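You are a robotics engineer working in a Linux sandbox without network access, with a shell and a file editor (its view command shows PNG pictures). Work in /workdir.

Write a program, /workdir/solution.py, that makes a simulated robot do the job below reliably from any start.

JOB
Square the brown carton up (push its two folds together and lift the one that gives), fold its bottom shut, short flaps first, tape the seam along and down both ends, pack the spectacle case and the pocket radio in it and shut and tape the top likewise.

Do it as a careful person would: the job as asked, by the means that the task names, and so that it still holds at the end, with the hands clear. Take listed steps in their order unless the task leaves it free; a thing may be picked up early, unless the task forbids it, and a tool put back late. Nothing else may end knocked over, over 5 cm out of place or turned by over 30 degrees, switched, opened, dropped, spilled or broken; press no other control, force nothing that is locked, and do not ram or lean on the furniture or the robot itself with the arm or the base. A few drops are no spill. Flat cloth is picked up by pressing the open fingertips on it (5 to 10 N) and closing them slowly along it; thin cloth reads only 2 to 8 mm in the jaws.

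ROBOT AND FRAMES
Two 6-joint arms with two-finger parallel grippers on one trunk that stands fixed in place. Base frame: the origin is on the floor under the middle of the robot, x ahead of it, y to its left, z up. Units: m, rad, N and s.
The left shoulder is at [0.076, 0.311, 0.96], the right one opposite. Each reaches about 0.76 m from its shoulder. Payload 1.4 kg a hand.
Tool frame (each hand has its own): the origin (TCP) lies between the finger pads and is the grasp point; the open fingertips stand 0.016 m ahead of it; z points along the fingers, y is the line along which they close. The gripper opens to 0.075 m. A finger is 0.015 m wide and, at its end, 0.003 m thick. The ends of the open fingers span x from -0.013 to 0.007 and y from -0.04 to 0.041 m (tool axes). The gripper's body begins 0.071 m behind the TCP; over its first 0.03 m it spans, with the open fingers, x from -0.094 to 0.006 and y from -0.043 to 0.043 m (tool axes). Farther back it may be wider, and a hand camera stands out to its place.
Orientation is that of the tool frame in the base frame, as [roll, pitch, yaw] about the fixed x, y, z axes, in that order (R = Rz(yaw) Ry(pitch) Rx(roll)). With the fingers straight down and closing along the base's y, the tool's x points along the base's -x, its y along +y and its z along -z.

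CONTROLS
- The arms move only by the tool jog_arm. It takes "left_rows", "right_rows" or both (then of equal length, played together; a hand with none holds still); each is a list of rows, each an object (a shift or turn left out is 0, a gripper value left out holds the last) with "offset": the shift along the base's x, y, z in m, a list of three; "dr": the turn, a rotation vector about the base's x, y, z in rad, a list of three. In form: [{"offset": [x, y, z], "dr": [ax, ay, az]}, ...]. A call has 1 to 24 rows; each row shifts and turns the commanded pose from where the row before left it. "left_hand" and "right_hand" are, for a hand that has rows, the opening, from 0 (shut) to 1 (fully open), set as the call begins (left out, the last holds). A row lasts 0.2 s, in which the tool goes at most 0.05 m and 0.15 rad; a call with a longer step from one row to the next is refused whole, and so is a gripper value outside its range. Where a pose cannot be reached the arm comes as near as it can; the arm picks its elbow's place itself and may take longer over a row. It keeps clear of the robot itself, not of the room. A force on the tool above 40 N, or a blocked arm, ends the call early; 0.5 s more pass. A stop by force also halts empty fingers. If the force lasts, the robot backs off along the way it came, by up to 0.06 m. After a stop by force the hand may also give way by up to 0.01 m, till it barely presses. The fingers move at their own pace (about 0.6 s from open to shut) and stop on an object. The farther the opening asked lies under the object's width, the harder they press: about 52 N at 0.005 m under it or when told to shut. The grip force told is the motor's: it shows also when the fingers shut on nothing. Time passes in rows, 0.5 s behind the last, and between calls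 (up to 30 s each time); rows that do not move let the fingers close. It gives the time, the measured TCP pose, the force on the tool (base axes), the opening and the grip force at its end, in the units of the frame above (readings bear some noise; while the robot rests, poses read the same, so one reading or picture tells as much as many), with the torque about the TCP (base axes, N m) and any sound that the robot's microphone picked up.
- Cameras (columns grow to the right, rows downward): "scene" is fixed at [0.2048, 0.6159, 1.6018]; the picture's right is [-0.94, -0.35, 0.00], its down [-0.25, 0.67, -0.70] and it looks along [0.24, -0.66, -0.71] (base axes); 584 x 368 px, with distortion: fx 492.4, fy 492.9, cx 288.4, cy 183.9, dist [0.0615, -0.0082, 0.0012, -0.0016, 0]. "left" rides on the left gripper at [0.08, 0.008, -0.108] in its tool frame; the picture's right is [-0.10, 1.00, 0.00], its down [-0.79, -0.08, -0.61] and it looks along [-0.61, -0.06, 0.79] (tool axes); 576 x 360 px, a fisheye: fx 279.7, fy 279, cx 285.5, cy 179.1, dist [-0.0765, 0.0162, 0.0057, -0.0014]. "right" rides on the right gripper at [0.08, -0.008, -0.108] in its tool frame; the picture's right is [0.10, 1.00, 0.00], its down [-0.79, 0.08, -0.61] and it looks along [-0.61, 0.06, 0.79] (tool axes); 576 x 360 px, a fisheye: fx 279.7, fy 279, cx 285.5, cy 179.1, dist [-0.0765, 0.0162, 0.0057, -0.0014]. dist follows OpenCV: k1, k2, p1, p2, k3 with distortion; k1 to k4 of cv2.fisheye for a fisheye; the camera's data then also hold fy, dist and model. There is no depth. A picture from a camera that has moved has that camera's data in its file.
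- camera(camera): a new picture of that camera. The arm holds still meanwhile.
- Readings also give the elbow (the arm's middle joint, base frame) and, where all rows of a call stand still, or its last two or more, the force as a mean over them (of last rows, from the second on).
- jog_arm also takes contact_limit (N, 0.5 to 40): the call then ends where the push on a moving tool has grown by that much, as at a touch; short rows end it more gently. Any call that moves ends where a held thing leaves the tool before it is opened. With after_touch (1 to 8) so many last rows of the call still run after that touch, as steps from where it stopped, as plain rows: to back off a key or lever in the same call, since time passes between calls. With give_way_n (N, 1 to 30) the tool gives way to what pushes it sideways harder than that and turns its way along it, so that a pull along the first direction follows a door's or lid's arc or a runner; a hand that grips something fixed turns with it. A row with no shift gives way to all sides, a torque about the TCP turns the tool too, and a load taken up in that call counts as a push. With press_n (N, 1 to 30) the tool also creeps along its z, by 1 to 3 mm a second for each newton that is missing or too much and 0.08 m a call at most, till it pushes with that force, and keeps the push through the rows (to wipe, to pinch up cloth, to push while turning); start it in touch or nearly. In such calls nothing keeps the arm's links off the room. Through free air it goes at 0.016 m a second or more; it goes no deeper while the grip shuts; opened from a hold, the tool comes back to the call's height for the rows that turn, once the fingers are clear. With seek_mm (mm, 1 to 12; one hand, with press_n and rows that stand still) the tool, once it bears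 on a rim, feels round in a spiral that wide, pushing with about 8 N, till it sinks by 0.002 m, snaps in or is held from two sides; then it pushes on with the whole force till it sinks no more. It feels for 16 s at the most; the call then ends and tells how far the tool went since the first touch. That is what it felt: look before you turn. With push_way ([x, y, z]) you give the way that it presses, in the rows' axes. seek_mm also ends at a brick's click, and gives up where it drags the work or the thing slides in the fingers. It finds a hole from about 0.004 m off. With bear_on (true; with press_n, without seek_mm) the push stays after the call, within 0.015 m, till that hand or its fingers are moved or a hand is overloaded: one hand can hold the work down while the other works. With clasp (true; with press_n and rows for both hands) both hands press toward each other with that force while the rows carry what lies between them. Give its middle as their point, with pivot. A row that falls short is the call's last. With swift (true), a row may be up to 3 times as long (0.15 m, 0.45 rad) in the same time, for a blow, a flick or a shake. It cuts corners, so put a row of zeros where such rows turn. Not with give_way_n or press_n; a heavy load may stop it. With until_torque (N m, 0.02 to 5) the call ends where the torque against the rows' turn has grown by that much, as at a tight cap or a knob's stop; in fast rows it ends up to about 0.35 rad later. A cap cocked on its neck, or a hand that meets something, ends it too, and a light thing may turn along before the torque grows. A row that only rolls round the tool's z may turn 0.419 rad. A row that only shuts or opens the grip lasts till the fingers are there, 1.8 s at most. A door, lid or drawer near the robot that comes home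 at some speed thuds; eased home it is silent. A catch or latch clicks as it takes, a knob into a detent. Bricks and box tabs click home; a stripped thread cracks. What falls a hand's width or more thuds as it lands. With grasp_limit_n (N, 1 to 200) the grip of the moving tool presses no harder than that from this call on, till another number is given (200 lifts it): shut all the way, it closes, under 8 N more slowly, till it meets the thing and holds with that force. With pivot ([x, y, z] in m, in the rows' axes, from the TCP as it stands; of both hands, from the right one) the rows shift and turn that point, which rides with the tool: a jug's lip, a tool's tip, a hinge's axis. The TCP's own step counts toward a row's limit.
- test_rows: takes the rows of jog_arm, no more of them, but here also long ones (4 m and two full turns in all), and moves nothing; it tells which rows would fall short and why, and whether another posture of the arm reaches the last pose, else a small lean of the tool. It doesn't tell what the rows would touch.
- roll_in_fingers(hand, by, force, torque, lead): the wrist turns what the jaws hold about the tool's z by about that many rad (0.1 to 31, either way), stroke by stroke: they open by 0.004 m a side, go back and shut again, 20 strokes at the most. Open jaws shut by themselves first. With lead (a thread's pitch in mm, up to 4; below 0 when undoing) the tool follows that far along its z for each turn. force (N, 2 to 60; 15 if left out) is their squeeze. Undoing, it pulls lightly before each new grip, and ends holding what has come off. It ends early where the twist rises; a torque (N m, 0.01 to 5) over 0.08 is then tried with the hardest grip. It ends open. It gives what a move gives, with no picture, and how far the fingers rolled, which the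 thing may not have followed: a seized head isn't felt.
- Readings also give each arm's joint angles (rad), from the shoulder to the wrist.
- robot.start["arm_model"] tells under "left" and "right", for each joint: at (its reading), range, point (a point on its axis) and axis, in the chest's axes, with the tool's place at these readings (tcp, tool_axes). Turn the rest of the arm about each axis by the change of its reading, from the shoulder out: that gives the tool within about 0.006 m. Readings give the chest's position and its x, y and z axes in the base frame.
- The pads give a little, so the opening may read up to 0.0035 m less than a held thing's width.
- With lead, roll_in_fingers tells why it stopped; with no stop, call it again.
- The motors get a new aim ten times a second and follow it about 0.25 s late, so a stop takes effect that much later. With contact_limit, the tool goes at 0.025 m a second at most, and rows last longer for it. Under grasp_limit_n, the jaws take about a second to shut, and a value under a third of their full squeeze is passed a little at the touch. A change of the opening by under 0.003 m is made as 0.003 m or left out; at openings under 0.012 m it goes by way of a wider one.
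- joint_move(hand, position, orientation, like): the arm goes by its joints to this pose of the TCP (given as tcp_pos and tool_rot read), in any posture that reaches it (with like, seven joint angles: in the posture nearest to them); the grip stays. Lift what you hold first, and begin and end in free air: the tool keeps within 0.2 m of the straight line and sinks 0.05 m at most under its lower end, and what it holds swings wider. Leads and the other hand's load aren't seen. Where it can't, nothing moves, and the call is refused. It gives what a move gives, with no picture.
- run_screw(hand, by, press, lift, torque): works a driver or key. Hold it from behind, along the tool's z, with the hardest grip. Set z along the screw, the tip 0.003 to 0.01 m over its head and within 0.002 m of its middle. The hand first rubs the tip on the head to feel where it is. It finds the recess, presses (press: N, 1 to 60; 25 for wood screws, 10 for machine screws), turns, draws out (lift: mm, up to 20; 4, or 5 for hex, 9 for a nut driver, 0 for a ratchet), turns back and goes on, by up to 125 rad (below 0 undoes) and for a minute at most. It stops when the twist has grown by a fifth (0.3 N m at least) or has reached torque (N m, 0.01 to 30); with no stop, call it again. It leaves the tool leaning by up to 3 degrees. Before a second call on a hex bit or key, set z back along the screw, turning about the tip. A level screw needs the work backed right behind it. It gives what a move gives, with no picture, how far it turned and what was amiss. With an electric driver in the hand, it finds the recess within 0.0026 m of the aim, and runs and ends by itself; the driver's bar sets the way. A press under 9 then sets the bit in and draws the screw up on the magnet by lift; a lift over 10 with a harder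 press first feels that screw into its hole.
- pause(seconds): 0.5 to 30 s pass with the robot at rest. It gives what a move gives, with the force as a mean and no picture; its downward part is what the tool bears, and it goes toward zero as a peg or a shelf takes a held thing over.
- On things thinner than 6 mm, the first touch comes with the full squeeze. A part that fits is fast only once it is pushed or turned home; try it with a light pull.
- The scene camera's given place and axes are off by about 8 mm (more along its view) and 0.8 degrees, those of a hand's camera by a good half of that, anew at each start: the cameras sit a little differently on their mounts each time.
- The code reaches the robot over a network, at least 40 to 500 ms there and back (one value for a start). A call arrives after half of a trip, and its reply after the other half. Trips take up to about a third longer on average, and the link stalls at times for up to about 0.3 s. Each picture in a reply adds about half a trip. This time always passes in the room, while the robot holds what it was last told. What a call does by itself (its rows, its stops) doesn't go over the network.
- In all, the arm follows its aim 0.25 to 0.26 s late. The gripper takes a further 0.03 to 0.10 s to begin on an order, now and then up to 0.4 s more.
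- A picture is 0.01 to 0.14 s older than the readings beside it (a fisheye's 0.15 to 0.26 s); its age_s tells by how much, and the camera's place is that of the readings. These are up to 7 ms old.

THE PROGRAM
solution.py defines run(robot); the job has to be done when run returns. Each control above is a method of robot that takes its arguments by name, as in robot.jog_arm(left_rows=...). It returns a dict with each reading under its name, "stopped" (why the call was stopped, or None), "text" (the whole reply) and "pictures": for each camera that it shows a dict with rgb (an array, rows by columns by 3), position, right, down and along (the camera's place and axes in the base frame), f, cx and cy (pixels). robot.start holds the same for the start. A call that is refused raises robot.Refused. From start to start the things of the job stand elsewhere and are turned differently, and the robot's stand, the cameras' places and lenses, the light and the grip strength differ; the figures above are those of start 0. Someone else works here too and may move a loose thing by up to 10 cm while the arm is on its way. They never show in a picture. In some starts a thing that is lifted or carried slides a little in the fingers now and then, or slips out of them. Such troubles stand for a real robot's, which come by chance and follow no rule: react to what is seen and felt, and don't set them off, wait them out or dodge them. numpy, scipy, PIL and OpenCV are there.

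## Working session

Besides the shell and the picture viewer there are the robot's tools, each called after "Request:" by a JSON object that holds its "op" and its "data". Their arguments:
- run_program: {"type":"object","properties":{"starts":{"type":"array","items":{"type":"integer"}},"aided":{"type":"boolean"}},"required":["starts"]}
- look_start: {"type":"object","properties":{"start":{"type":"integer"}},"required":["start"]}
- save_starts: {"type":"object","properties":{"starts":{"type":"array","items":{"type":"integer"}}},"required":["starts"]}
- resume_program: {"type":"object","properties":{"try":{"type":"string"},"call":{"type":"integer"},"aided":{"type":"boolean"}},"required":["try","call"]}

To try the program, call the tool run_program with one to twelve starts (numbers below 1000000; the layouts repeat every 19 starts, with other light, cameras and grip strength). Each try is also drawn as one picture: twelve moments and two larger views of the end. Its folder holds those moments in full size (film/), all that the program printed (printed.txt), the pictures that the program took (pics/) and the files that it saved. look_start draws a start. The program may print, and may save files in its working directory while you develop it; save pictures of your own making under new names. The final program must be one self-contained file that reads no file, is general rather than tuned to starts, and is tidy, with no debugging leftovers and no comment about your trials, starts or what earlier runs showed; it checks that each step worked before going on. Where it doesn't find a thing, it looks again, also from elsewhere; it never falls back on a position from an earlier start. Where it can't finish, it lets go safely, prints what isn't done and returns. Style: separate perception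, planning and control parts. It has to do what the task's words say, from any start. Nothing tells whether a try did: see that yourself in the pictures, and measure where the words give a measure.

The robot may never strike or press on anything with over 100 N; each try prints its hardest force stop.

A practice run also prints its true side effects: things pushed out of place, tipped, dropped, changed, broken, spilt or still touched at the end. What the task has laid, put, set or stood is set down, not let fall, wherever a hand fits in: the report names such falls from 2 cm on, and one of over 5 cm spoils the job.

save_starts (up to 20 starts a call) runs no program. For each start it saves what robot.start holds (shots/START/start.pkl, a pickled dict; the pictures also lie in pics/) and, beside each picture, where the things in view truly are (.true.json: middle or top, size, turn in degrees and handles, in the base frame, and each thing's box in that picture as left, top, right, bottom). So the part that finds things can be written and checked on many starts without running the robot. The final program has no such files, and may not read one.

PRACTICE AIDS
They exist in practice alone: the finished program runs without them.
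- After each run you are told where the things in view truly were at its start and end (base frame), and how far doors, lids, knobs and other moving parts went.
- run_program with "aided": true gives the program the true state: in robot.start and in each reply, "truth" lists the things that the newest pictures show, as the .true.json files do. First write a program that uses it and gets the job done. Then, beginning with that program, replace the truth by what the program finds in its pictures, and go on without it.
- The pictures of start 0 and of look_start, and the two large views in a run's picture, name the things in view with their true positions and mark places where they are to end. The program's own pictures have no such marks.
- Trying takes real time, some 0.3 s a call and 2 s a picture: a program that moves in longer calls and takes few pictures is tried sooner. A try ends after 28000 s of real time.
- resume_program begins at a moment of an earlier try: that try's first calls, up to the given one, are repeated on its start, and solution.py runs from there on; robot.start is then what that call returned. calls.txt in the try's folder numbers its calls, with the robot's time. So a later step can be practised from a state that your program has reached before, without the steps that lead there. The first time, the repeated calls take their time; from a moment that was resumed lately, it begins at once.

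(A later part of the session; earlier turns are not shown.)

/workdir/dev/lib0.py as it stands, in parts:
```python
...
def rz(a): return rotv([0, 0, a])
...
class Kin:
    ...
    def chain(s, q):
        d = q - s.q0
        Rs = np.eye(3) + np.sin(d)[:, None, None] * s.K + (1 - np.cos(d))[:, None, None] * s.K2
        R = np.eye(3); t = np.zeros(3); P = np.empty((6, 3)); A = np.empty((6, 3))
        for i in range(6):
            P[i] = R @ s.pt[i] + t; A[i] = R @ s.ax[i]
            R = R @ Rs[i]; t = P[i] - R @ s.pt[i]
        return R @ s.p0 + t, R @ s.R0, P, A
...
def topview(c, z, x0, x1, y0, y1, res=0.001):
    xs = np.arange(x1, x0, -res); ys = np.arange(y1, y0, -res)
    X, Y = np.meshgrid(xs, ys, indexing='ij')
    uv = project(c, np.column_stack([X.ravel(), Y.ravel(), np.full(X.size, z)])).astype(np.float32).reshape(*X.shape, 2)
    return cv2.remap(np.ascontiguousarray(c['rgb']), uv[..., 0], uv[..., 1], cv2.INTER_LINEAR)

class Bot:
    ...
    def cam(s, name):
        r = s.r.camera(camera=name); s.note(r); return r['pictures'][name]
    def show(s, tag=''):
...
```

```bash
cd /workdir; cat dev/e3.py; echo ------; cat dev/e4.py; echo -----; cat dev/s2.py; echo ----; cat dev/s1.py
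```

```text
def run(robot):
    b = Bot(robot)
    c = b.truth['brown carton']; C = np.array(c['centre']); C[2]=0.735
    u = rz(np.radians(c['yaw']))[:,0]; up=np.array([0,0,1.]); f=np.cross(up,u)
    Lf = C - 0.110*u; Cr = C+0.110*u; Rf = Cr+0.15*u
    RL = frame(-up+u, x=-f); RR = tool(c['yaw']+180, 33)
    b.go(left=tipped(Lf-0.03*u+0.06*up,RL), right=tipped(Rf+0.03*u+0.06*up,RR), left_hand=0, right_hand=0)
    b.go(left=tipped(Lf-0.02*u-0.005*up,RL), right=tipped(Rf+0.02*u-0.005*up,RR), step=0.015)
    F=15
    b.go(left=forced(b,'left',tipped(Lf+0.002*up,RL),F*u-4*up), right=forced(b,'right',tipped(Rf+0.004*up,RR),-F*u-2*up), step=0.008)
    def at(a):
        F=np.interp(a,[0,6,12,25,50],[15,15,9,4,2]); r=np.interp(a,[0,20,50],[0.15,0.15,0.125])
        R=tool(c['yaw']+180-np.interp(a,[10,60],[0,25]), np.interp(a,[10,60],[33,60]))
        d=np.cos(np.radians(a))*u+np.sin(np.radians(a))*up
        return forced(b,'left',tipped(Lf+0.002*up,RL),F*u-3*up), forced(b,'right',tipped(Cr+r*d+0.004*up,R),-F*u)
    def sweep(A):
        P=[at(a) for a in A]; path(b,left=[p[0] for p in P],right=[p[1] for p in P])
    sweep(np.linspace(0,12,9)); tell(b,'12')
    sweep(np.linspace(14,30,9)); tell(b,'30')
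    sweep(np.linspace(33,60,9)); tell(b,'60')
    sweep(np.linspace(63,90,9)); tell(b,'90')
    sweep(np.linspace(87,50,9)); tell(b,'back50')
    b.note(robot.pause(seconds=10)); tell(b,'10s')
    sweep(np.linspace(55,120,14)); tell(b,'120')
    sweep(np.linspace(115,55,14)); tell(b,'back55')
    b.note(robot.pause(seconds=10)); tell(b,'10s',('scene','left','right'))
------
def run(robot):
    b = Bot(robot)
    c = b.truth['brown carton']; C = np.array(c['centre']); C[2]=0.747
    fetch_gun(b)
    s = rz(np.radians(-70))[:,0]; A = C + np.array([0.03,-0.21,0.012])
    move(b, right=gunpose(A+0.1*UP, s, 50)); b.show('over'); tell(b); print(b.truth['red tape gun'], gunpose(A+0.1*UP, s, 50)[0]+gunframe(s,50)@[0.075,0.018,0.008])
    t=b.look('left',[0.47,0.08,0.93],[0.62,-0.3,0.88]); print(b.ok('left',*t))
    move(b,left=tipped(C+[0.06,0.03,0.03],tool(-50,45)),left_hand=1)
    b.go(left=forced(b,'left',tipped(C+[0.06,0.03,0.0],tool(-50,45)),-8*UP),step=0.01)
    b.go(right=gunpose(A-0.02*UP, s, 50),step=0.01); b.show('touch'); tell(b,'touch',('scene','left'))
    b.go(right=gunpose(A-0.02*UP-0.06*s, s, 50),step=0.01); b.show('pull'); tell(b,'pull',('scene','left'))
    b.go(right=gunpose(A-0.02*UP-0.12*s, s, 50),step=0.01); b.show('pull'); tell(b,'pull',('scene','left'))
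    b.go(right=gunpose(A+0.08*UP-0.15*s, s, 50),step=0.01); b.show('raise'); tell(b,'raise',('scene','left'))
    b.go(right=gunpose(A+0.08*UP-0.15*s, s, 90),step=0.01); b.show('tilt'); tell(b,'tilt',('scene','left'))
    b.go(right=gunpose(A+0.12*UP-0.15*s, s, 90),step=0.01); b.show('away'); tell(b,'away',('scene','left'))
    print(b.last['text'])
-----
exec(open('lib0.py').read())
d=pickle.load(open('/workdir/shots/11/start.pkl','rb'))
kin={h:Kin(d['arm_model'][h],np.array(d['chest position'])) for h in('left','right')}
def clasp(h,C,u,phi,gam,side):
    f=np.cross(UP,u); n=u if h=='left' else -u; phi,gam=np.radians([phi,gam])
    e=np.cos(phi)*f-np.sin(phi)*UP; z=np.sin(gam)*n+np.cos(gam)*e; x=side*(n*np.cos(gam)-e*np.sin(gam))
    return tipped(C-0.113*n,frame(z,x=x))
def ev(h,c,psi,phi0,gam,side):
    u=rz(np.radians(psi))[:,0]; m=9; q=np.array([0.3,0.7,1.5,0.3,1.57,0])
    for ph,z in ((0,0.81),(0,0.87),(45,0.90),(90,0.87),(90,0.78)):
        q,e=kin[h].ik(*clasp(h,np.array([*c,z]),u,phi0+ph,gam,side),q)
        if e>1e-3: return -1
        m=min(m,kin[h].margin(q))
    return m
for h in ('left','right'):
  for side,gam in ((-1,52),(1,45)):
    for phi0 in (-20,0):
        print(h,side,gam,phi0,' | '.join(f"{c}"+' '.join(f"{ev(h,c,psi,phi0,gam,side):5.2f}" for psi in (-110,-90,-70,-55)) for c in ((0.42,-0.05),(0.42,-0.27),(0.5,-0.05),(0.5,-0.2))))
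----
exec(open('lib0.py').read())
d=pickle.load(open('/workdir/shots/11/start.pkl','rb'))
kin={h:Kin(d['arm_model'][h],np.array(d['chest position'])) for h in('left','right')}
up=np.array([0,0,1.])
def gunpose(roller, s, al, beta, gx=-0.075):
    al=np.radians(al)
    x=np.cos(al)*s-np.sin(al)*up; z=np.cross(s,up); y=np.cross(z,x); G=np.column_stack([x,y,z])
    return roller+G@np.array([gx-0.141,0.032,0]), G@tool(0,beta,180)
def ev(h,c,psi,beta,top):
    s=rz(np.radians(psi))[:,0]; C=np.array([c[0],c[1],top])
    W=[(0.13,-0.045,85),(0.122,0.02,80),(0.06,0.012,60),(0,0.012,45),(-0.122,0.012,25),(-0.122,-0.05,25),(-0.13,-0.05,65)]
    q=np.array([0.3,0.3,1.8,0.3,1.57,0]); m=9; Q=[]
    for a,z,al in W:
        p,R=gunpose(C+a*s+z*up,s,al,beta)
        q,e=kin[h].ik(p,R,q)
        if e>1e-3:
            q,e=kin[h].ik(p,R,np.array([0.5,-0.5,2.2,0,1.57,0]))
        if e>1e-3: return -1,Q
        m=min(m,kin[h].margin(q)); Q.append(q)
    return m,Q
if __name__=='__main__':
  for h in ('right',):
    for beta in (-20,0,20,40):
        for c in ((0.42,-0.1),(0.42,-0.2),(0.42,-0.3),(0.5,-0.1),(0.5,-0.2),(0.5,-0.3)):
            print(h,beta,c,' '.join(f"{psi}:{min(ev(h,c,psi,beta,t)[0] for t in (0.9,0.826)):5.2f}" for psi in (-105,-90,-75,-60,-45,-30,-15,0,15)))
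```

View /workdir/start0/pics/000_scene.png

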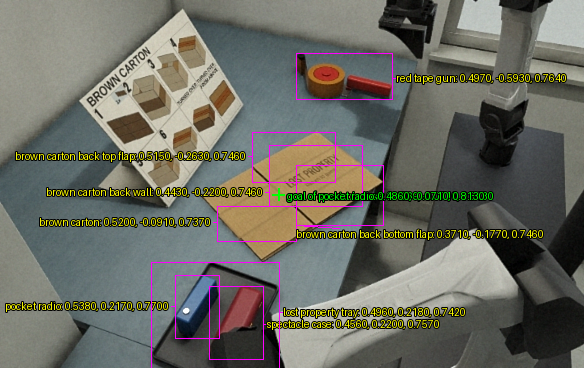

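```bash
cd /workdir; ls runs/010_start11 runs/010_start11/film runs/009_start11 runs/009_start11/film; cat runs/010_start11/printed.txt | tail -40; cat shots/11/pics/*scene*.true.json | head -c 5000; ls shots/11 shots/11/pics
```

```text
runs/009_start11:
calls.txt
film
film.png
pics
printed.txt
solution.py

runs/009_start11/film:
00_0s.png
01_5s.png
02_12s.png
03_15s.png
04_18s.png
05_21s.png
06_35s.png
07_35s.png
08_39s.png
09_43s.png
10_54s.png
11_55s.png

runs/010_start11:
calls.txt
film
film.png
pics
printed.txt
solution.py

runs/010_start11/film:
00_0s.png
01_6s.png
02_15s.png
03_21s.png
04_28s.png
05_34s.png
06_44s.png
07_47s.png
08_53s.png
09_57s.png
10_64s.png
11_64s.png
{'name': 'red tape gun', 'centre': [0.49, -0.21, 0.966], 'size': [0.307, 0.125, 0.058], 'yaw': -81.0, 'tilt': 82, 'foot_top_z': [0.804, 1.127], 'handles': [[0.475, -0.14, 1.028]]} [ 0.5061 -0.2118  0.9992]
(np.True_, array([ 0.54,  0.79,  1.14,  0.54,  1.13, -0.39]), np.float64(0.0))
touch left p [ 0.537 -0.006  0.761] err [ 32.2 -21.3  56.8] [-5.2 -7.2 -0.6] F [-4.1, 2.7, 11.6] gap 0.0747 q [ 0.52  0.96  1.45  0.04  1.32 -0.26]
touch right p [ 0.4977 -0.151   0.9409] err [ 5.3 -0.2 15.9] [-0.2 -2.3 -0.3] F [-0.7, 0.6, 3.0] gap 0.0218 q [ 0.52  0.24  2.41 -0.84  1.97 -0.64]
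[touch] t=47 c=[0.496, -0.053, 0.737] yaw=-87.0 tilt=0 ltf=0 lw=2 ftf=0 lbf=0 fbf=0 ktf=0 kw=178 kbf=0 F [-4.1, 2.7, 11.6] [-0.7, 0.6, 3.0]
pull left p [ 0.537 -0.006  0.761] err [ 32.2 -21.3  56.8] [-5.2 -7.2 -0.6] F [-4.1, 1.5, 12.3] gap 0.0747 q [ 0.52  0.96  1.44  0.04  1.32 -0.26]
pull right p [ 0.4762 -0.1005  0.9371] err [ 4.3 -6.1 12.1] [-2.1 -1.9 -0.9] F [-0.1, -1.9, 2.6] gap 0.0218 q [ 0.69  0.29  2.35 -0.78  2.15 -0.61]
[pull] t=50 c=[0.496, -0.053, 0.737] yaw=-87.0 tilt=0 ltf=0 lw=2 ftf=0 lbf=0 fbf=0 ktf=0 kw=178 kbf=0 F [-4.1, 1.5, 12.3] [-0.1, -1.9, 2.6]
pull left p [ 0.5371 -0.006   0.761 ] err [ 32.3 -21.3  56.8] [-5.2 -7.2 -0.6] F [-4.6, 2.4, 12.3] gap 0.0747 q [ 0.52  0.96  1.44  0.04  1.32 -0.26]
pull right p [ 0.4542 -0.046   0.936 ] err [ 2.8 -7.9 11. ] [-2.6 -1.7 -0.9] F [-0.4, -2.1, 2.4] gap 0.0218 q [ 0.85  0.35  2.24 -0.7   2.3  -0.56]
[pull] t=52 c=[0.496, -0.053, 0.737] yaw=-87.0 tilt=0 ltf=0 lw=2 ftf=0 lbf=0 fbf=0 ktf=0 kw=178 kbf=0 F [-4.6, 2.4, 12.3] [-0.4, -2.1, 2.4]
raise left p [ 0.5372 -0.0061  0.761 ] err [ 32.4 -21.4  56.8] [-5.2 -7.2 -0.6] F [-4.5, 1.9, 12.3] gap 0.0747 q [ 0.52  0.96  1.44  0.04  1.32 -0.26]
raise right p [ 0.4363 -0.0097  0.9974] err [ -4.8   0.2 -27.6] [-1.1  3.7  1.1] F [-1.3, -1.3, -5.9] gap 0.0218 q [ 0.92  0.23  2.   -0.21  2.31 -0.42]
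[raise] t=56 c=[0.497, -0.053, 0.737] yaw=-87.0 tilt=0 ltf=0 lw=2 ftf=-0 lbf=0 fbf=0 ktf=0 kw=178 kbf=0 F [-4.5, 1.9, 12.3] [-1.3, -1.3, -5.9]
tilt left p [ 0.5373 -0.0062  0.761 ] err [ 32.5 -21.5  56.8] [-5.2 -7.2 -0.6] F [-3.2, 2.8, 11.6] gap 0.0747 q [ 0.52  0.96  1.44  0.04  1.32 -0.26]
tilt right p [ 0.4803 -0.1518  1.0185] err [-10.9  -4.4 -36.5] [-1.8  6.6 -0.1] F [1.2, 0.7, -4.4] gap 0.0218 q [ 0.33 -0.05  2.09  0.    1.56  0.  ]
[tilt] t=61 c=[0.497, -0.053, 0.737] yaw=-87.0 tilt=0 ltf=0 lw=2 ftf=-0 lbf=0 fbf=0 ktf=0 kw=178 kbf=0 F [-3.2, 2.8, 11.6] [1.2, 0.7, -4.4]
away left p [ 0.5374 -0.0063  0.761 ] err [ 32.6 -21.6  56.8] [-5.3 -7.2 -0.6] F [-4.2, 2.7, 11.9] gap 0.0747 q [ 0.52  0.96  1.44  0.04  1.32 -0.26]
away right p [ 0.4815 -0.1504  1.0563] err [ -9.7  -3.  -38.7] [-1.8  6.4 -0.1] F [0.7, 0.3, -4.9] gap 0.0218 q [ 0.34 -0.07  1.96  0.15  1.56  0.  ]
[away] t=63 c=[0.497, -0.053, 0.737] yaw=-87.0 tilt=0 ltf=0 lw=2 ftf=-0 lbf=0 fbf=0 ktf=0 kw=178 kbf=0 F [-4.2, 2.7, 11.9] [0.7, 0.3, -4.9]
time: 63.4
left_tcp_pos: [0.5374, -0.0063, 0.761]
left_tool_rot: [-3.116, 0.739, 2.288]
left_force: [-4.2, 2.7, 11.9]
left_ft_torque: [0.08, 0.01, 0.0]
left_finger_gap: 0.0747
left_grasp_force: 0.0
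left_joint angles: [0.517, 0.96, 0.0, 1.445, 0.035, 1.321, -0.255]
left_elbow: [0.265, 0.1831, 1.111]
right_tcp_pos: [0.4815, -0.1504, 1.0563]
right_tool_rot: [3.123, 1.105, -2.811]
right_force: [0.7, 0.3, -4.9]
right_ft_torque: [0.09, -0.07, 0.02]
right_finger_gap: 0.0218
right_grasp_force: 55.1
right_joint angles: [0.335, -0.073, 0.0, 1.962, 0.148, 1.557, 0.003]
right_elbow: [0.061, -0.2999, 1.223]
right joints allow a turn about the tool's z of: [2.094, -2.094]
chest position: [-0.0003, 0.0, 0.9601]
chest axes: [[1.0, 0.0, 0.0002], [0.0, 1.0, 0.0], [-0.0002, 0.0, 1.0]]
{"time_s": 0.0, "things": [{"name": "brown carton", "centre": [0.494, -0.051, 0.737], "size": [0.22, 0.091, 0.004], "yaw": -87.0, "tilt": 0, "foot_top_z": [0.735, 0.738], "box": [268, 214, 310, 223]}, {"name": "spectacle case", "centre": [0.577, 0.24, 0.757], "size": [0.052, 0.15, 0.036], "yaw": 114.0, "tilt": 0, "foot_top_z": [0.739, 0.775], "box": [183, 254, 261, 291]}, {"name": "brown carton inside", "top": [0.455, -0.053, 0.813], "size": [0.208, 0.138], "yaw": -87.0}, {"name": "pocket radio", "centre": [0.546, 0.316, 0.77], "size": [0.1, 0.03, 0.062], "yaw": -160.0, "tilt": 0, "foot_top_z": [0.739, 0.801], "box": [194, 289, 251, 323]}, {"name": "brown carton back bottom flap", "centre": [0.418, -0.205, 0.746], "handles": [[0.39, -0.242, 0.746]], "moves": "turns", "axis": [0.05, -1.0, 0.0], "pivot": [0.456, -0.203, 0.746], "now": 0.0, "shut_open": [90.0, 0.0], "box": [321, 118, 361, 177]}, {"name": "red tape gun", "centre": [0.56, -0.484, 0.764], "size": [0.307, 0.125, 0.058], "yaw": 4.0, "tilt": 0, "foot_top_z": [0.735, 0.793], "handles": [[0.468, -0.508, 0.764]], "box": [264, 49, 364, 90]}, {"name": "brown carton back wall", "centre": [0.502, -0.201, 0.746], "moves": "turns", "axis": [-1.0, -0.05,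 0.0], "pivot": [0.508, -0.311, 0.744], "now": 178.0, "shut_open": [90.0, 0.0], "box": [282, 113, 333, 173]}, {"name": "brown carton back top flap", "centre": [0.586, -0.197, 0.746], "handles": [[0.615, -0.195, 0.746]], "moves": "turns", "axis": [-0.05, 1.0, 0.0], "pivot": [0.548, -0.199, 0.746], "now": 0.0, "shut_open": [90.0, 0.0], "box": [253, 111, 299, 167]}]}shots/11:
pics
start.pkl

shots/11/pics:
000_left.json
000_left.png
000_left.true.json
000_right.json
000_right.png
000_right.true.json
000_scene.json
000_scene.png
000_scene.true.json
```

View /workdir/runs/010_start11/film.png

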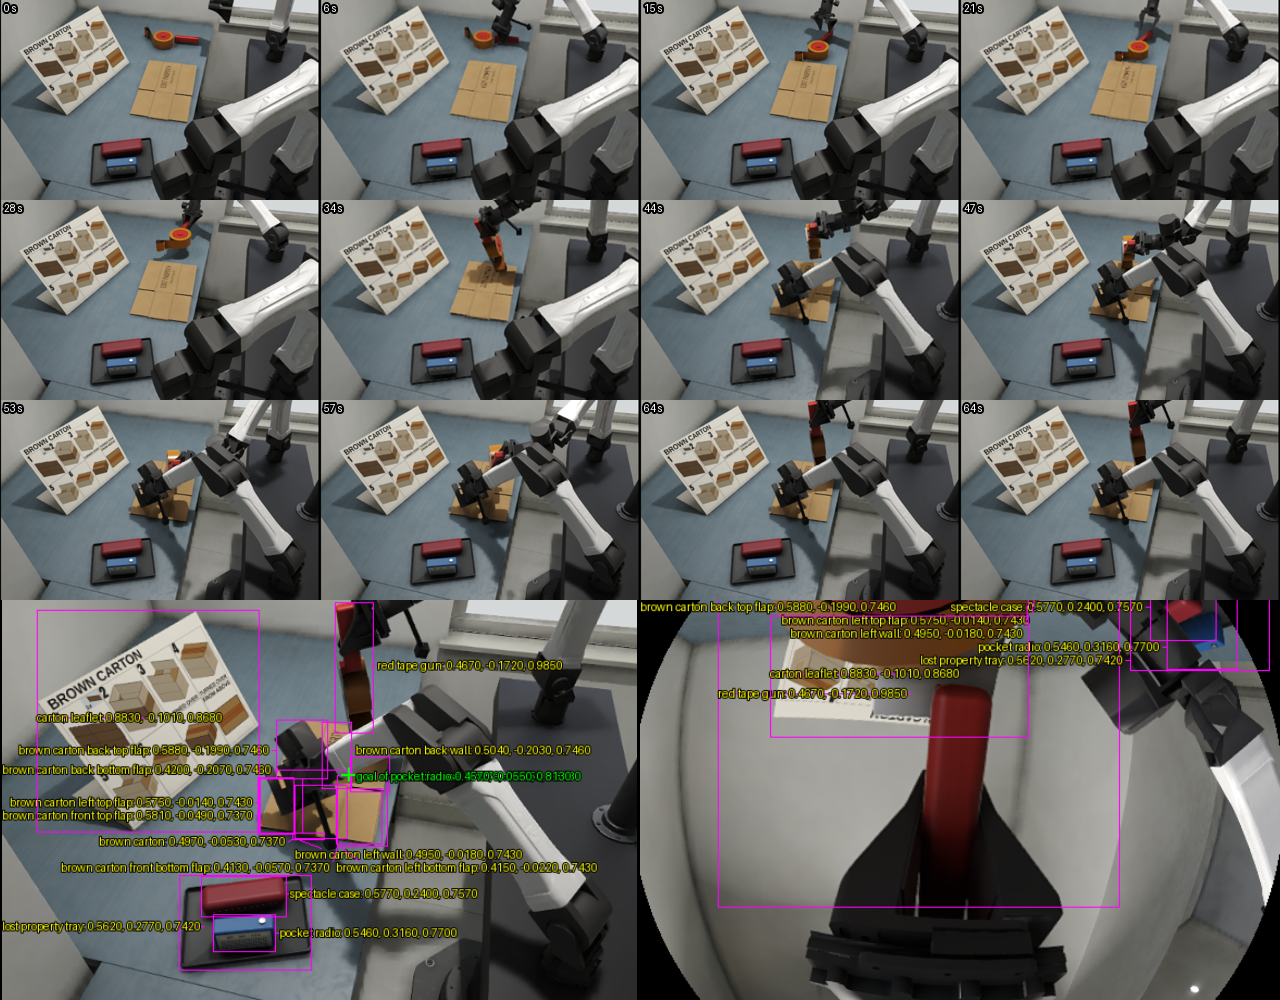

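```bash
cd /workdir; ls runs/*/pics | head -150; cat dev/mont.py
```

```text
runs/002_start0/pics:
000_left.json
000_left.png
000_right.json
000_right.png
000_scene.json
000_scene.png
002_right.json
002_right.png
004_right.json
004_right.png
007_right.json
007_right.png
009_right.json
009_right.png
012_right.json
012_right.png
014_left.json
014_left.png
015_scene.json
015_scene.png

runs/003_start0/pics:
000_left.json
000_left.png
000_right.json
000_right.png
000_scene.json
000_scene.png
009_right.json
009_right.png
011_right.json
011_right.png
014_right.json
014_right.png
016_right.json
016_right.png
019_right.json
019_right.png
021_left.json
021_left.png
024_left.json
024_left.png
026_left.json
026_left.png
027_scene.json
027_scene.png

runs/004_start11/pics:
000_left.json
000_left.png
000_right.json
000_right.png
000_scene.json
000_scene.png
003_scene.json
003_scene.png
004_left.json
004_left.png
005_right.json
005_right.png
007_scene.json
007_scene.png
009_scene.json
009_scene.png
011_scene.json
011_scene.png
013_scene.json
013_scene.png
015_scene.json
015_scene.png
017_scene.json
017_scene.png
020_scene.json
020_scene.png

runs/005_start11/pics:
000_left.json
000_left.png
000_right.json
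000_right.png
000_scene.json
000_scene.png
004_scene.json
004_scene.png
005_left.json
005_left.png
006_right.json
006_right.png
008_scene.json
008_scene.png
009_right.json
009_right.png
011_scene.json
011_scene.png
013_scene.json
013_scene.png
015_scene.json
015_scene.png
017_scene.json
017_scene.png
019_scene.json
019_scene.png
022_scene.json
022_scene.png

runs/006_start11/pics:
000_left.json
000_left.png
000_right.json
000_right.png
000_scene.json
000_scene.png
005_scene.json
005_scene.png
007_scene.json
007_scene.png
009_scene.json
009_scene.png
011_scene.json
011_scene.png
013_scene.json
013_scene.png
015_scene.json
015_scene.png
017_scene.json
017_scene.png
018_left.json
018_left.png
019_right.json
019_right.png

runs/007_start8/pics:
000_left.json
000_left.png
000_right.json
000_right.png
000_scene.json
000_scene.png
005_scene.json
005_scene.png
007_scene.json
007_scene.png
009_scene.json
009_scene.png
011_scene.json
011_scene.png
014_scene.json
014_scene.png
019_scene.json
import sys
from PIL import Image, ImageDraw
# usage: mont.py out cols scale files...
out=sys.argv[1]; cols=int(sys.argv[2]); sc=float(sys.argv[3]); fs=sys.argv[4:]
ims=[Image.open(f).convert('RGB') for f in fs]
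W=int(max(i.size[0] for i in ims)*sc); H=int(max(i.size[1] for i in ims)*sc)
m=Image.new('RGB',(W*cols,H*((len(ims)+cols-1)//cols)))
for k,(f,i) in enumerate(zip(fs,ims)):
    i=i.resize((int(i.size[0]*sc),int(i.size[1]*sc)),Image.LANCZOS); ImageDraw.Draw(i).text((3,3),f.split('/')[-1][:-4],fill='yellow')
    m.paste(i,((k%cols)*W,(k//cols)*H))
m.save(out)
```

```bash
cd /workdir; python dev/mont.py pics/a.png 3 0.9 runs/003_start0/pics/009_right.png runs/003_start0/pics/011_right.png runs/003_start0/pics/014_right.png runs/003_start0/pics/016_right.png runs/003_start0/pics/019_right.png runs/003_start0/pics/021_left.png runs/003_start0/pics/024_left.png runs/003_start0/pics/026_left.png runs/002_start0/pics/014_left.png; python dev/mont.py pics/b.png 3 0.9 runs/002_start0/pics/00[2479]_right.png runs/002_start0/pics/012_right.png  runs/010_start11/pics/0[2-4]*_left.png; ls runs/010_start11/pics
```

```text
000_left.json
000_left.png
000_right.json
000_right.png
000_scene.json
000_scene.png
011_scene.json
011_scene.png
019_scene.json
019_scene.png
023_scene.json
023_scene.png
028_scene.json
028_scene.png
029_left.json
029_left.png
031_scene.json
031_scene.png
032_left.json
032_left.png
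034_scene.json
034_scene.png
035_left.json
035_left.png
037_scene.json
037_scene.png
038_left.json
038_left.png
040_scene.json
040_scene.png
041_left.json
041_left.png
043_scene.json
043_scene.png
044_left.json
044_left.png
```

View /workdir/pics/a.png

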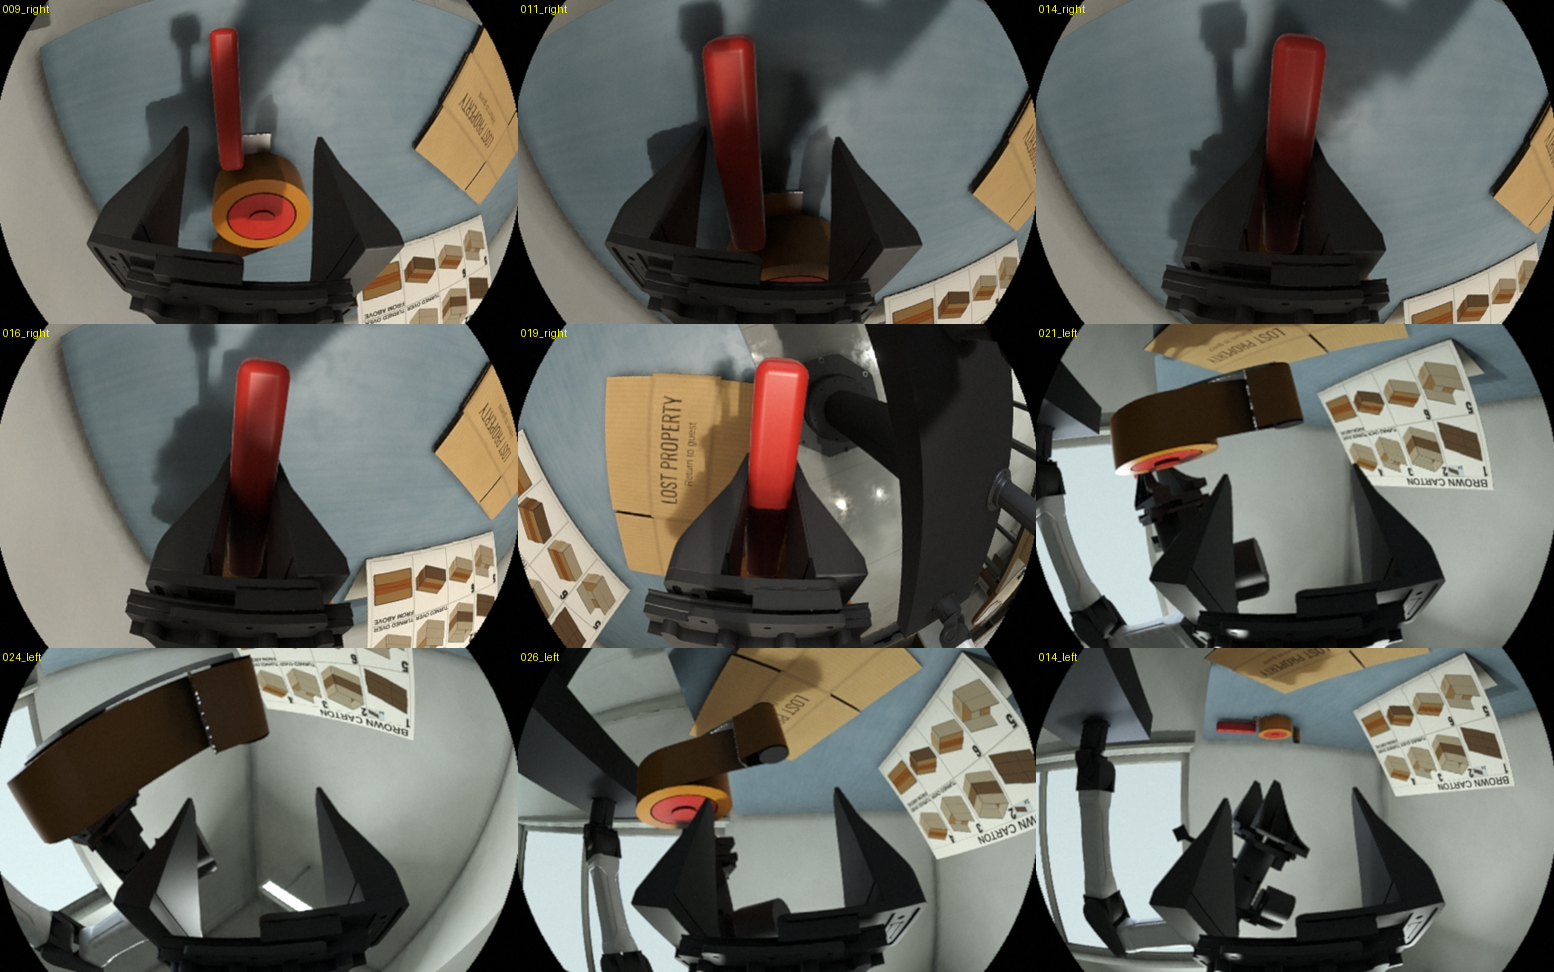

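View /workdir/pics/b.png

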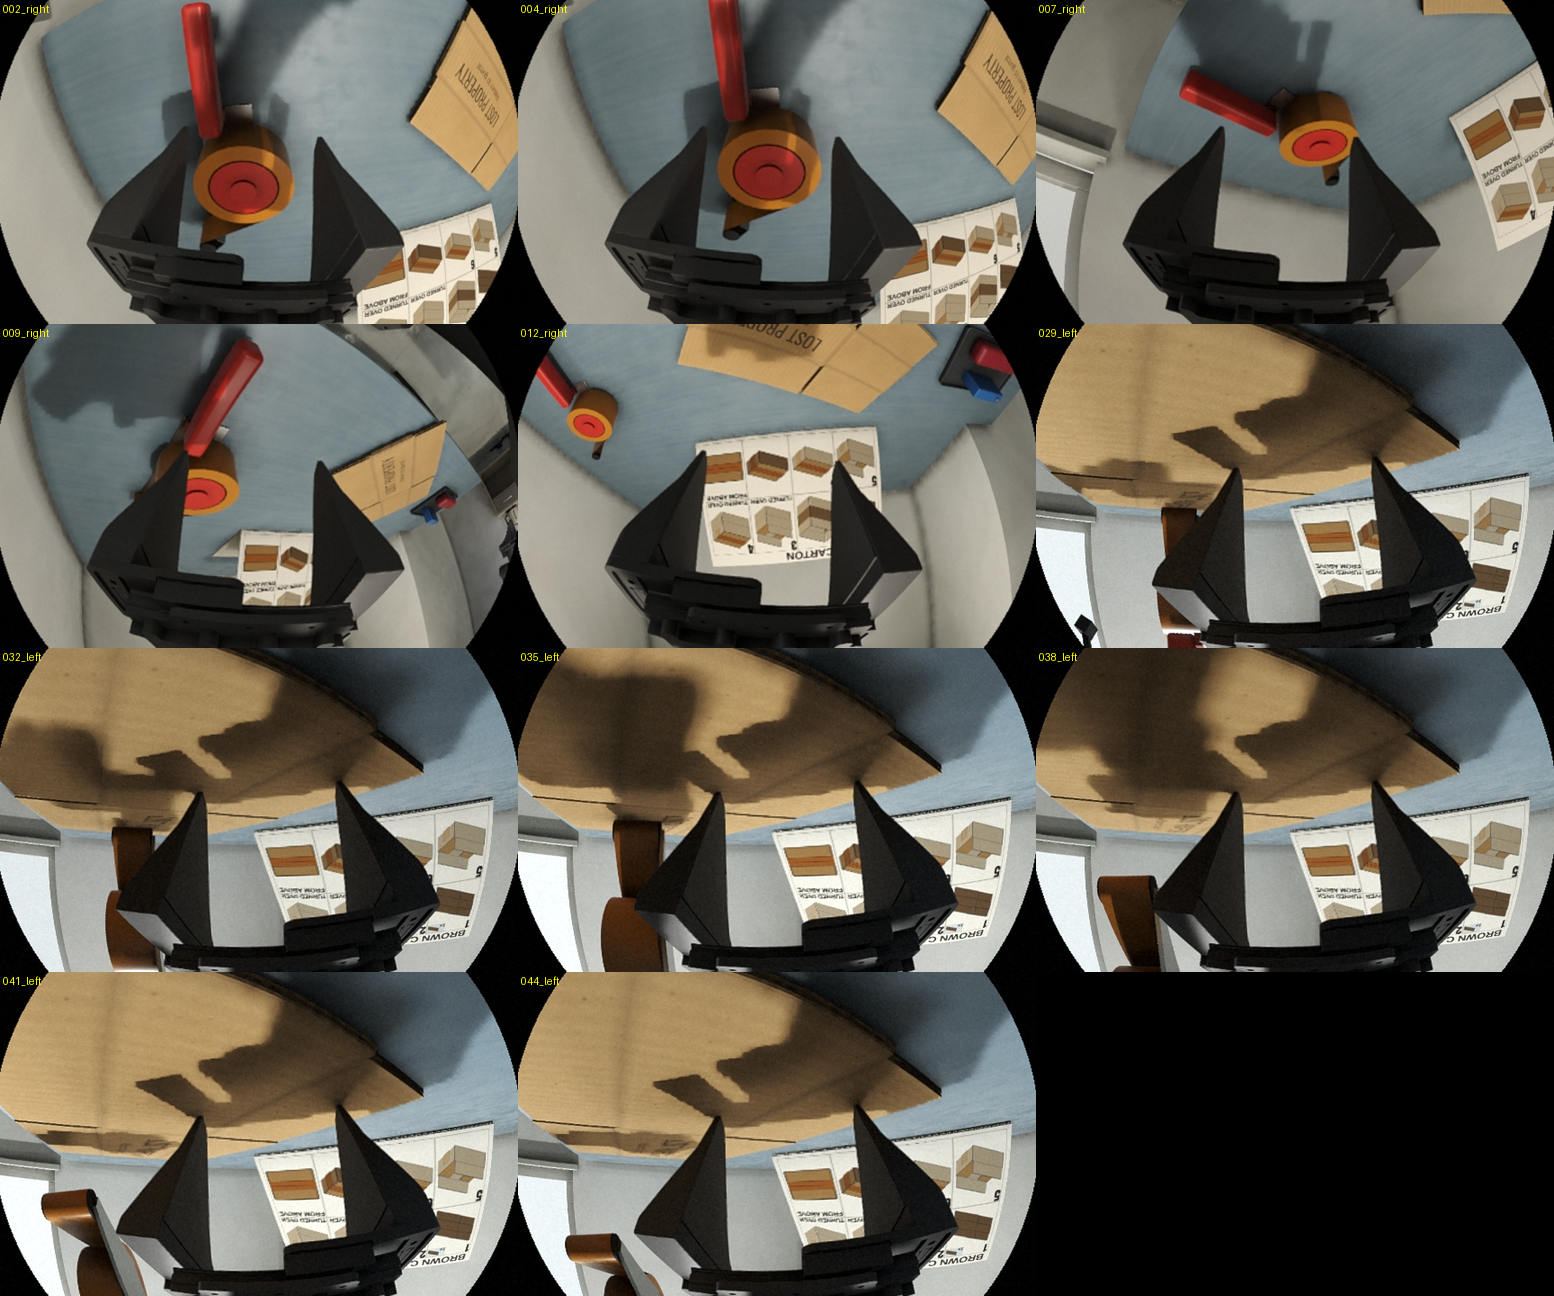

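```bash
cd /workdir/dev; cat > t0.py <<'E'
exec(open('lib0.py').read())
for s in (0,11,5):
  d=pickle.load(open(f'/workdir/shots/{s}/start.pkl','rb'))
  print(d['chest position'], d['chest axes'])
  for h in ('left','right'):
    k=Kin(d['arm_model'][h],np.array(d['chest position']))
    p,R,P,A=k.chain(np.array([0,0,np.pi/2,0,np.pi/2,0]))
    if s==0: print(h,p,R,P,A,k.rng,sep='\n')
    else: print(h,p,P.ravel())
print(d['arm_model']['left'])
E
python t0.py
```

```text
[0.0, 0.0, 0.96] [[1.0, 0.0, 0.0], [0.0, 1.0, 0.0], [0.0, 0.0, 1.0]]
left
[0.5653 0.3    1.2401]
[[ 0.0001  0.      1.    ]
 [-0.0001  1.     -0.    ]
 [-1.     -0.0001  0.0001]]
[[0.06   0.3    0.9191]
 [0.08   0.3    0.96  ]
 [0.08   0.3    1.224 ]
 [0.3249 0.3    1.284 ]
 [0.3989 0.3    1.3236]
 [0.4342 0.2999 1.2841]]
[[ 0.      0.     -1.    ]
 [ 0.0001  1.      0.    ]
 [ 0.0001  1.      0.    ]
 [ 0.0001  1.      0.    ]
 [-0.0001  0.0001  1.    ]
 [-1.      0.     -0.0001]]
[[-2.5831  3.0194]
 [-1.5359  2.0595]
 [ 0.0349  3.0543]
 [-1.5359  1.5359]
 [ 0.0349  3.1067]
 [-2.0595  2.0595]]
right
[ 0.5653 -0.2999  1.24  ]
[[-0.0001  0.      1.    ]
 [-0.0001  1.     -0.    ]
 [-1.     -0.0001 -0.0001]]
[[ 0.06   -0.3     0.9191]
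 [ 0.08   -0.3     0.96  ]
 [ 0.08   -0.3     1.224 ]
 [ 0.325  -0.3     1.284 ]
 [ 0.399  -0.3     1.3235]
 [ 0.4343 -0.3     1.284 ]]
[[ 0.      0.      1.    ]
 [ 0.      1.      0.    ]
 [ 0.      1.      0.    ]
 [ 0.      1.      0.    ]
 [-0.0001  0.     -1.    ]
 [ 1.     -0.     -0.0001]]
[[-2.5831  3.0194]
 [-1.5359  2.0595]
 [ 0.0349  3.0543]
 [-1.5359  1.5359]
 [ 0.0349  3.1067]
 [-2.0595  2.0595]]
[-0.0001, 0.0, 0.9601] [[1.0, 0.0, 0.0], [0.0, 1.0, 0.0], [0.0, 0.0, 1.0]]
left [0.5653 0.3    1.2401] [0.0599 0.3    0.9192 0.0799 0.2999 0.9601 0.0799 0.3    1.2241 0.3249 0.3    1.2841 0.399  0.3    1.3236 0.4342 0.3    1.2841]
right [ 0.5652 -0.2999  1.2401] [ 0.0599 -0.3     0.9192  0.0799 -0.3     0.9601  0.0799 -0.2999  1.2241  0.3249 -0.3     1.2841  0.3989 -0.3     1.3236  0.4342 -0.2999  1.2841]
[0.0002, -0.0001, 0.9601] [[1.0, 0.0, 0.0], [0.0, 1.0, 0.0], [0.0, 0.0, 1.0]]
left [0.5655 0.2999 1.2402] [0.0602 0.2999 0.9192 0.0802 0.2998 0.9601 0.0802 0.2999 1.2241 0.3252 0.2999 1.2841 0.3992 0.2999 1.3237 0.4345 0.2999 1.2841]
right [ 0.5655 -0.3002  1.2401] [ 0.0602 -0.3001  0.9192  0.0802 -0.3     0.9601  0.0802 -0.3     1.2241  0.3252 -0.3001  1.2841  0.3992 -0.3002  1.3236  0.4345 -0.3001  1.2841]
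{'at': [-0.75625, 0.07749, 0.0, 1.63031, 1.42052, 1.5783, -0.7552], 'range': [[-2.58309, 3.01942], [-1.53589, 2.05949], [0.0, 0.0], [0.03491, 3.05433], [-1.53589, 1.53589], [0.03491, 3.10669], [-2.05949, 2.05949]], 'point': [[0.06, 0.3, -0.0409], [0.0746, 0.3137, 0.0], [0.0746, 0.3137, 0.0], [0.0894, 0.3277, 0.2632], [0.2719, 0.4999, 0.2892], [0.3014, 0.5277, 0.2157], [0.2728, 0.5011, 0.1799]], 'axis': [[0.0, 0.0, -1.0], [-0.6862, 0.7274, 0.0], [0.0, 0.0, 0.0], [-0.6862, 0.7274, 0.0], [-0.6862, 0.7274, 0.0], [0.7273, 0.6862, 0.0133], [-0.0045, -0.0146, 0.9999]], 'slides': [False, False, False, False, False, False, False], 'tcp': [0.2294, 0.503, 0.0487], 'tool_axes': [[-1.0, -0.0011, -0.0045], [-0.0012, 0.9999, 0.0146], [0.0045, 0.0146, -0.9999]]}
```

```bash
cd /workdir/dev; cat > lay.py <<'E'
exec(open('lib0.py').read())
import glob
ims=[]
for s in range(19):
    T={}
    for f in glob.glob(f'/workdir/shots/{s}/pics/*.true.json'):
        for t in json.load(open(f))['things']: T[t['name']]=t
    d=pickle.load(open(f'/workdir/shots/{s}/start.pkl','rb'))
    im=topview(d['pictures']['scene'],0.735,0.1,1.0,-0.85,0.5,res=0.0036).copy()
    def px(p): return (int((0.5-p[1])/0.0036),int((1.0-p[0])/0.0036))
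    def rect(c,yaw,a,b,col):
        R=rz(np.radians(yaw))[:2,:2]; cv2.polylines(im,[np.array([px(np.array(c[:2])+R@[i*a/2,j*b/2]) for i,j in((1,1),(1,-1),(-1,-1),(-1,1))])],True,col,1)
    o=f'{s}: '
    for n in ('lost property tray','red tape gun','carton leaflet','brown carton'):
        if n in T:
            t=T[n]; rect(t['centre'],t['yaw'],*t['size'][:2],(255,255,0)); o+=f"{n.split()[-1]} {t['centre'][:2]} {t['yaw']} | "
    print(o)
    for y in(.3,-.3): cv2.circle(im,px((0.12,y)),4,(255,0,0),-1)
    cv2.putText(im,str(s),(3,15),0,0.5,(255,255,0)); ims.append(im)
ims.append(ims[0]*0)
cv2.imwrite('/workdir/pics/a.png',np.vstack([np.hstack(ims[i:i+4]) for i in range(0,20,4)])[...,::-1])
E
python lay.py
```

```text
0: tray [0.496, 0.218] -2.0 | gun [0.497, -0.593] -3.0 | carton [0.52, -0.091] -121.0 | 
1: carton [0.514, -0.186] -93.0 | 
2: carton [0.555, -0.169] -109.0 | 
3: tray [0.381, 0.013] -175.0 | leaflet [0.714, -0.231] -84.0 | carton [0.481, -0.267] -79.0 | 
4: carton [0.548, -0.174] -100.0 | 
5: gun [0.549, -0.502] 0.0 | carton [0.502, 0.021] -77.0 | 
6: tray [0.485, 0.15] 97.0 | carton [0.465, -0.201] -82.0 | 
7: carton [0.471, -0.179] -89.0 | 
8: gun [0.519, -0.489] -15.0 | carton [0.479, 0.015] -93.0 | 
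9: tray [0.477, 0.249] 127.0 | carton [0.42, -0.101] -86.0 | 
10: tray [0.439, 0.158] 116.0 | gun [0.469, -0.496] 22.0 | 
11: gun [0.56, -0.484] 4.0 | carton [0.494, -0.051] -87.0 | 
12: tray [0.483, 0.093] 115.0 | carton [0.532, -0.202] -92.0 | 
13: tray [0.446, 0.136] -156.0 | gun [0.47, -0.61] 10.0 | carton [0.472, -0.227] -106.0 | 
14: tray [0.485, 0.161] -91.0 | carton [0.472, -0.085] -77.0 | 
15: carton [0.526, -0.253] -84.0 | 
16: gun [0.503, -0.55] 22.0 | carton [0.479, -0.096] -99.0 | 
17: gun [0.511, -0.548] 6.0 | carton [0.473, -0.094] -69.0 | 
18: tray [0.464, 0.205] -71.0 | carton [0.462, -0.156] -77.0 | 
```

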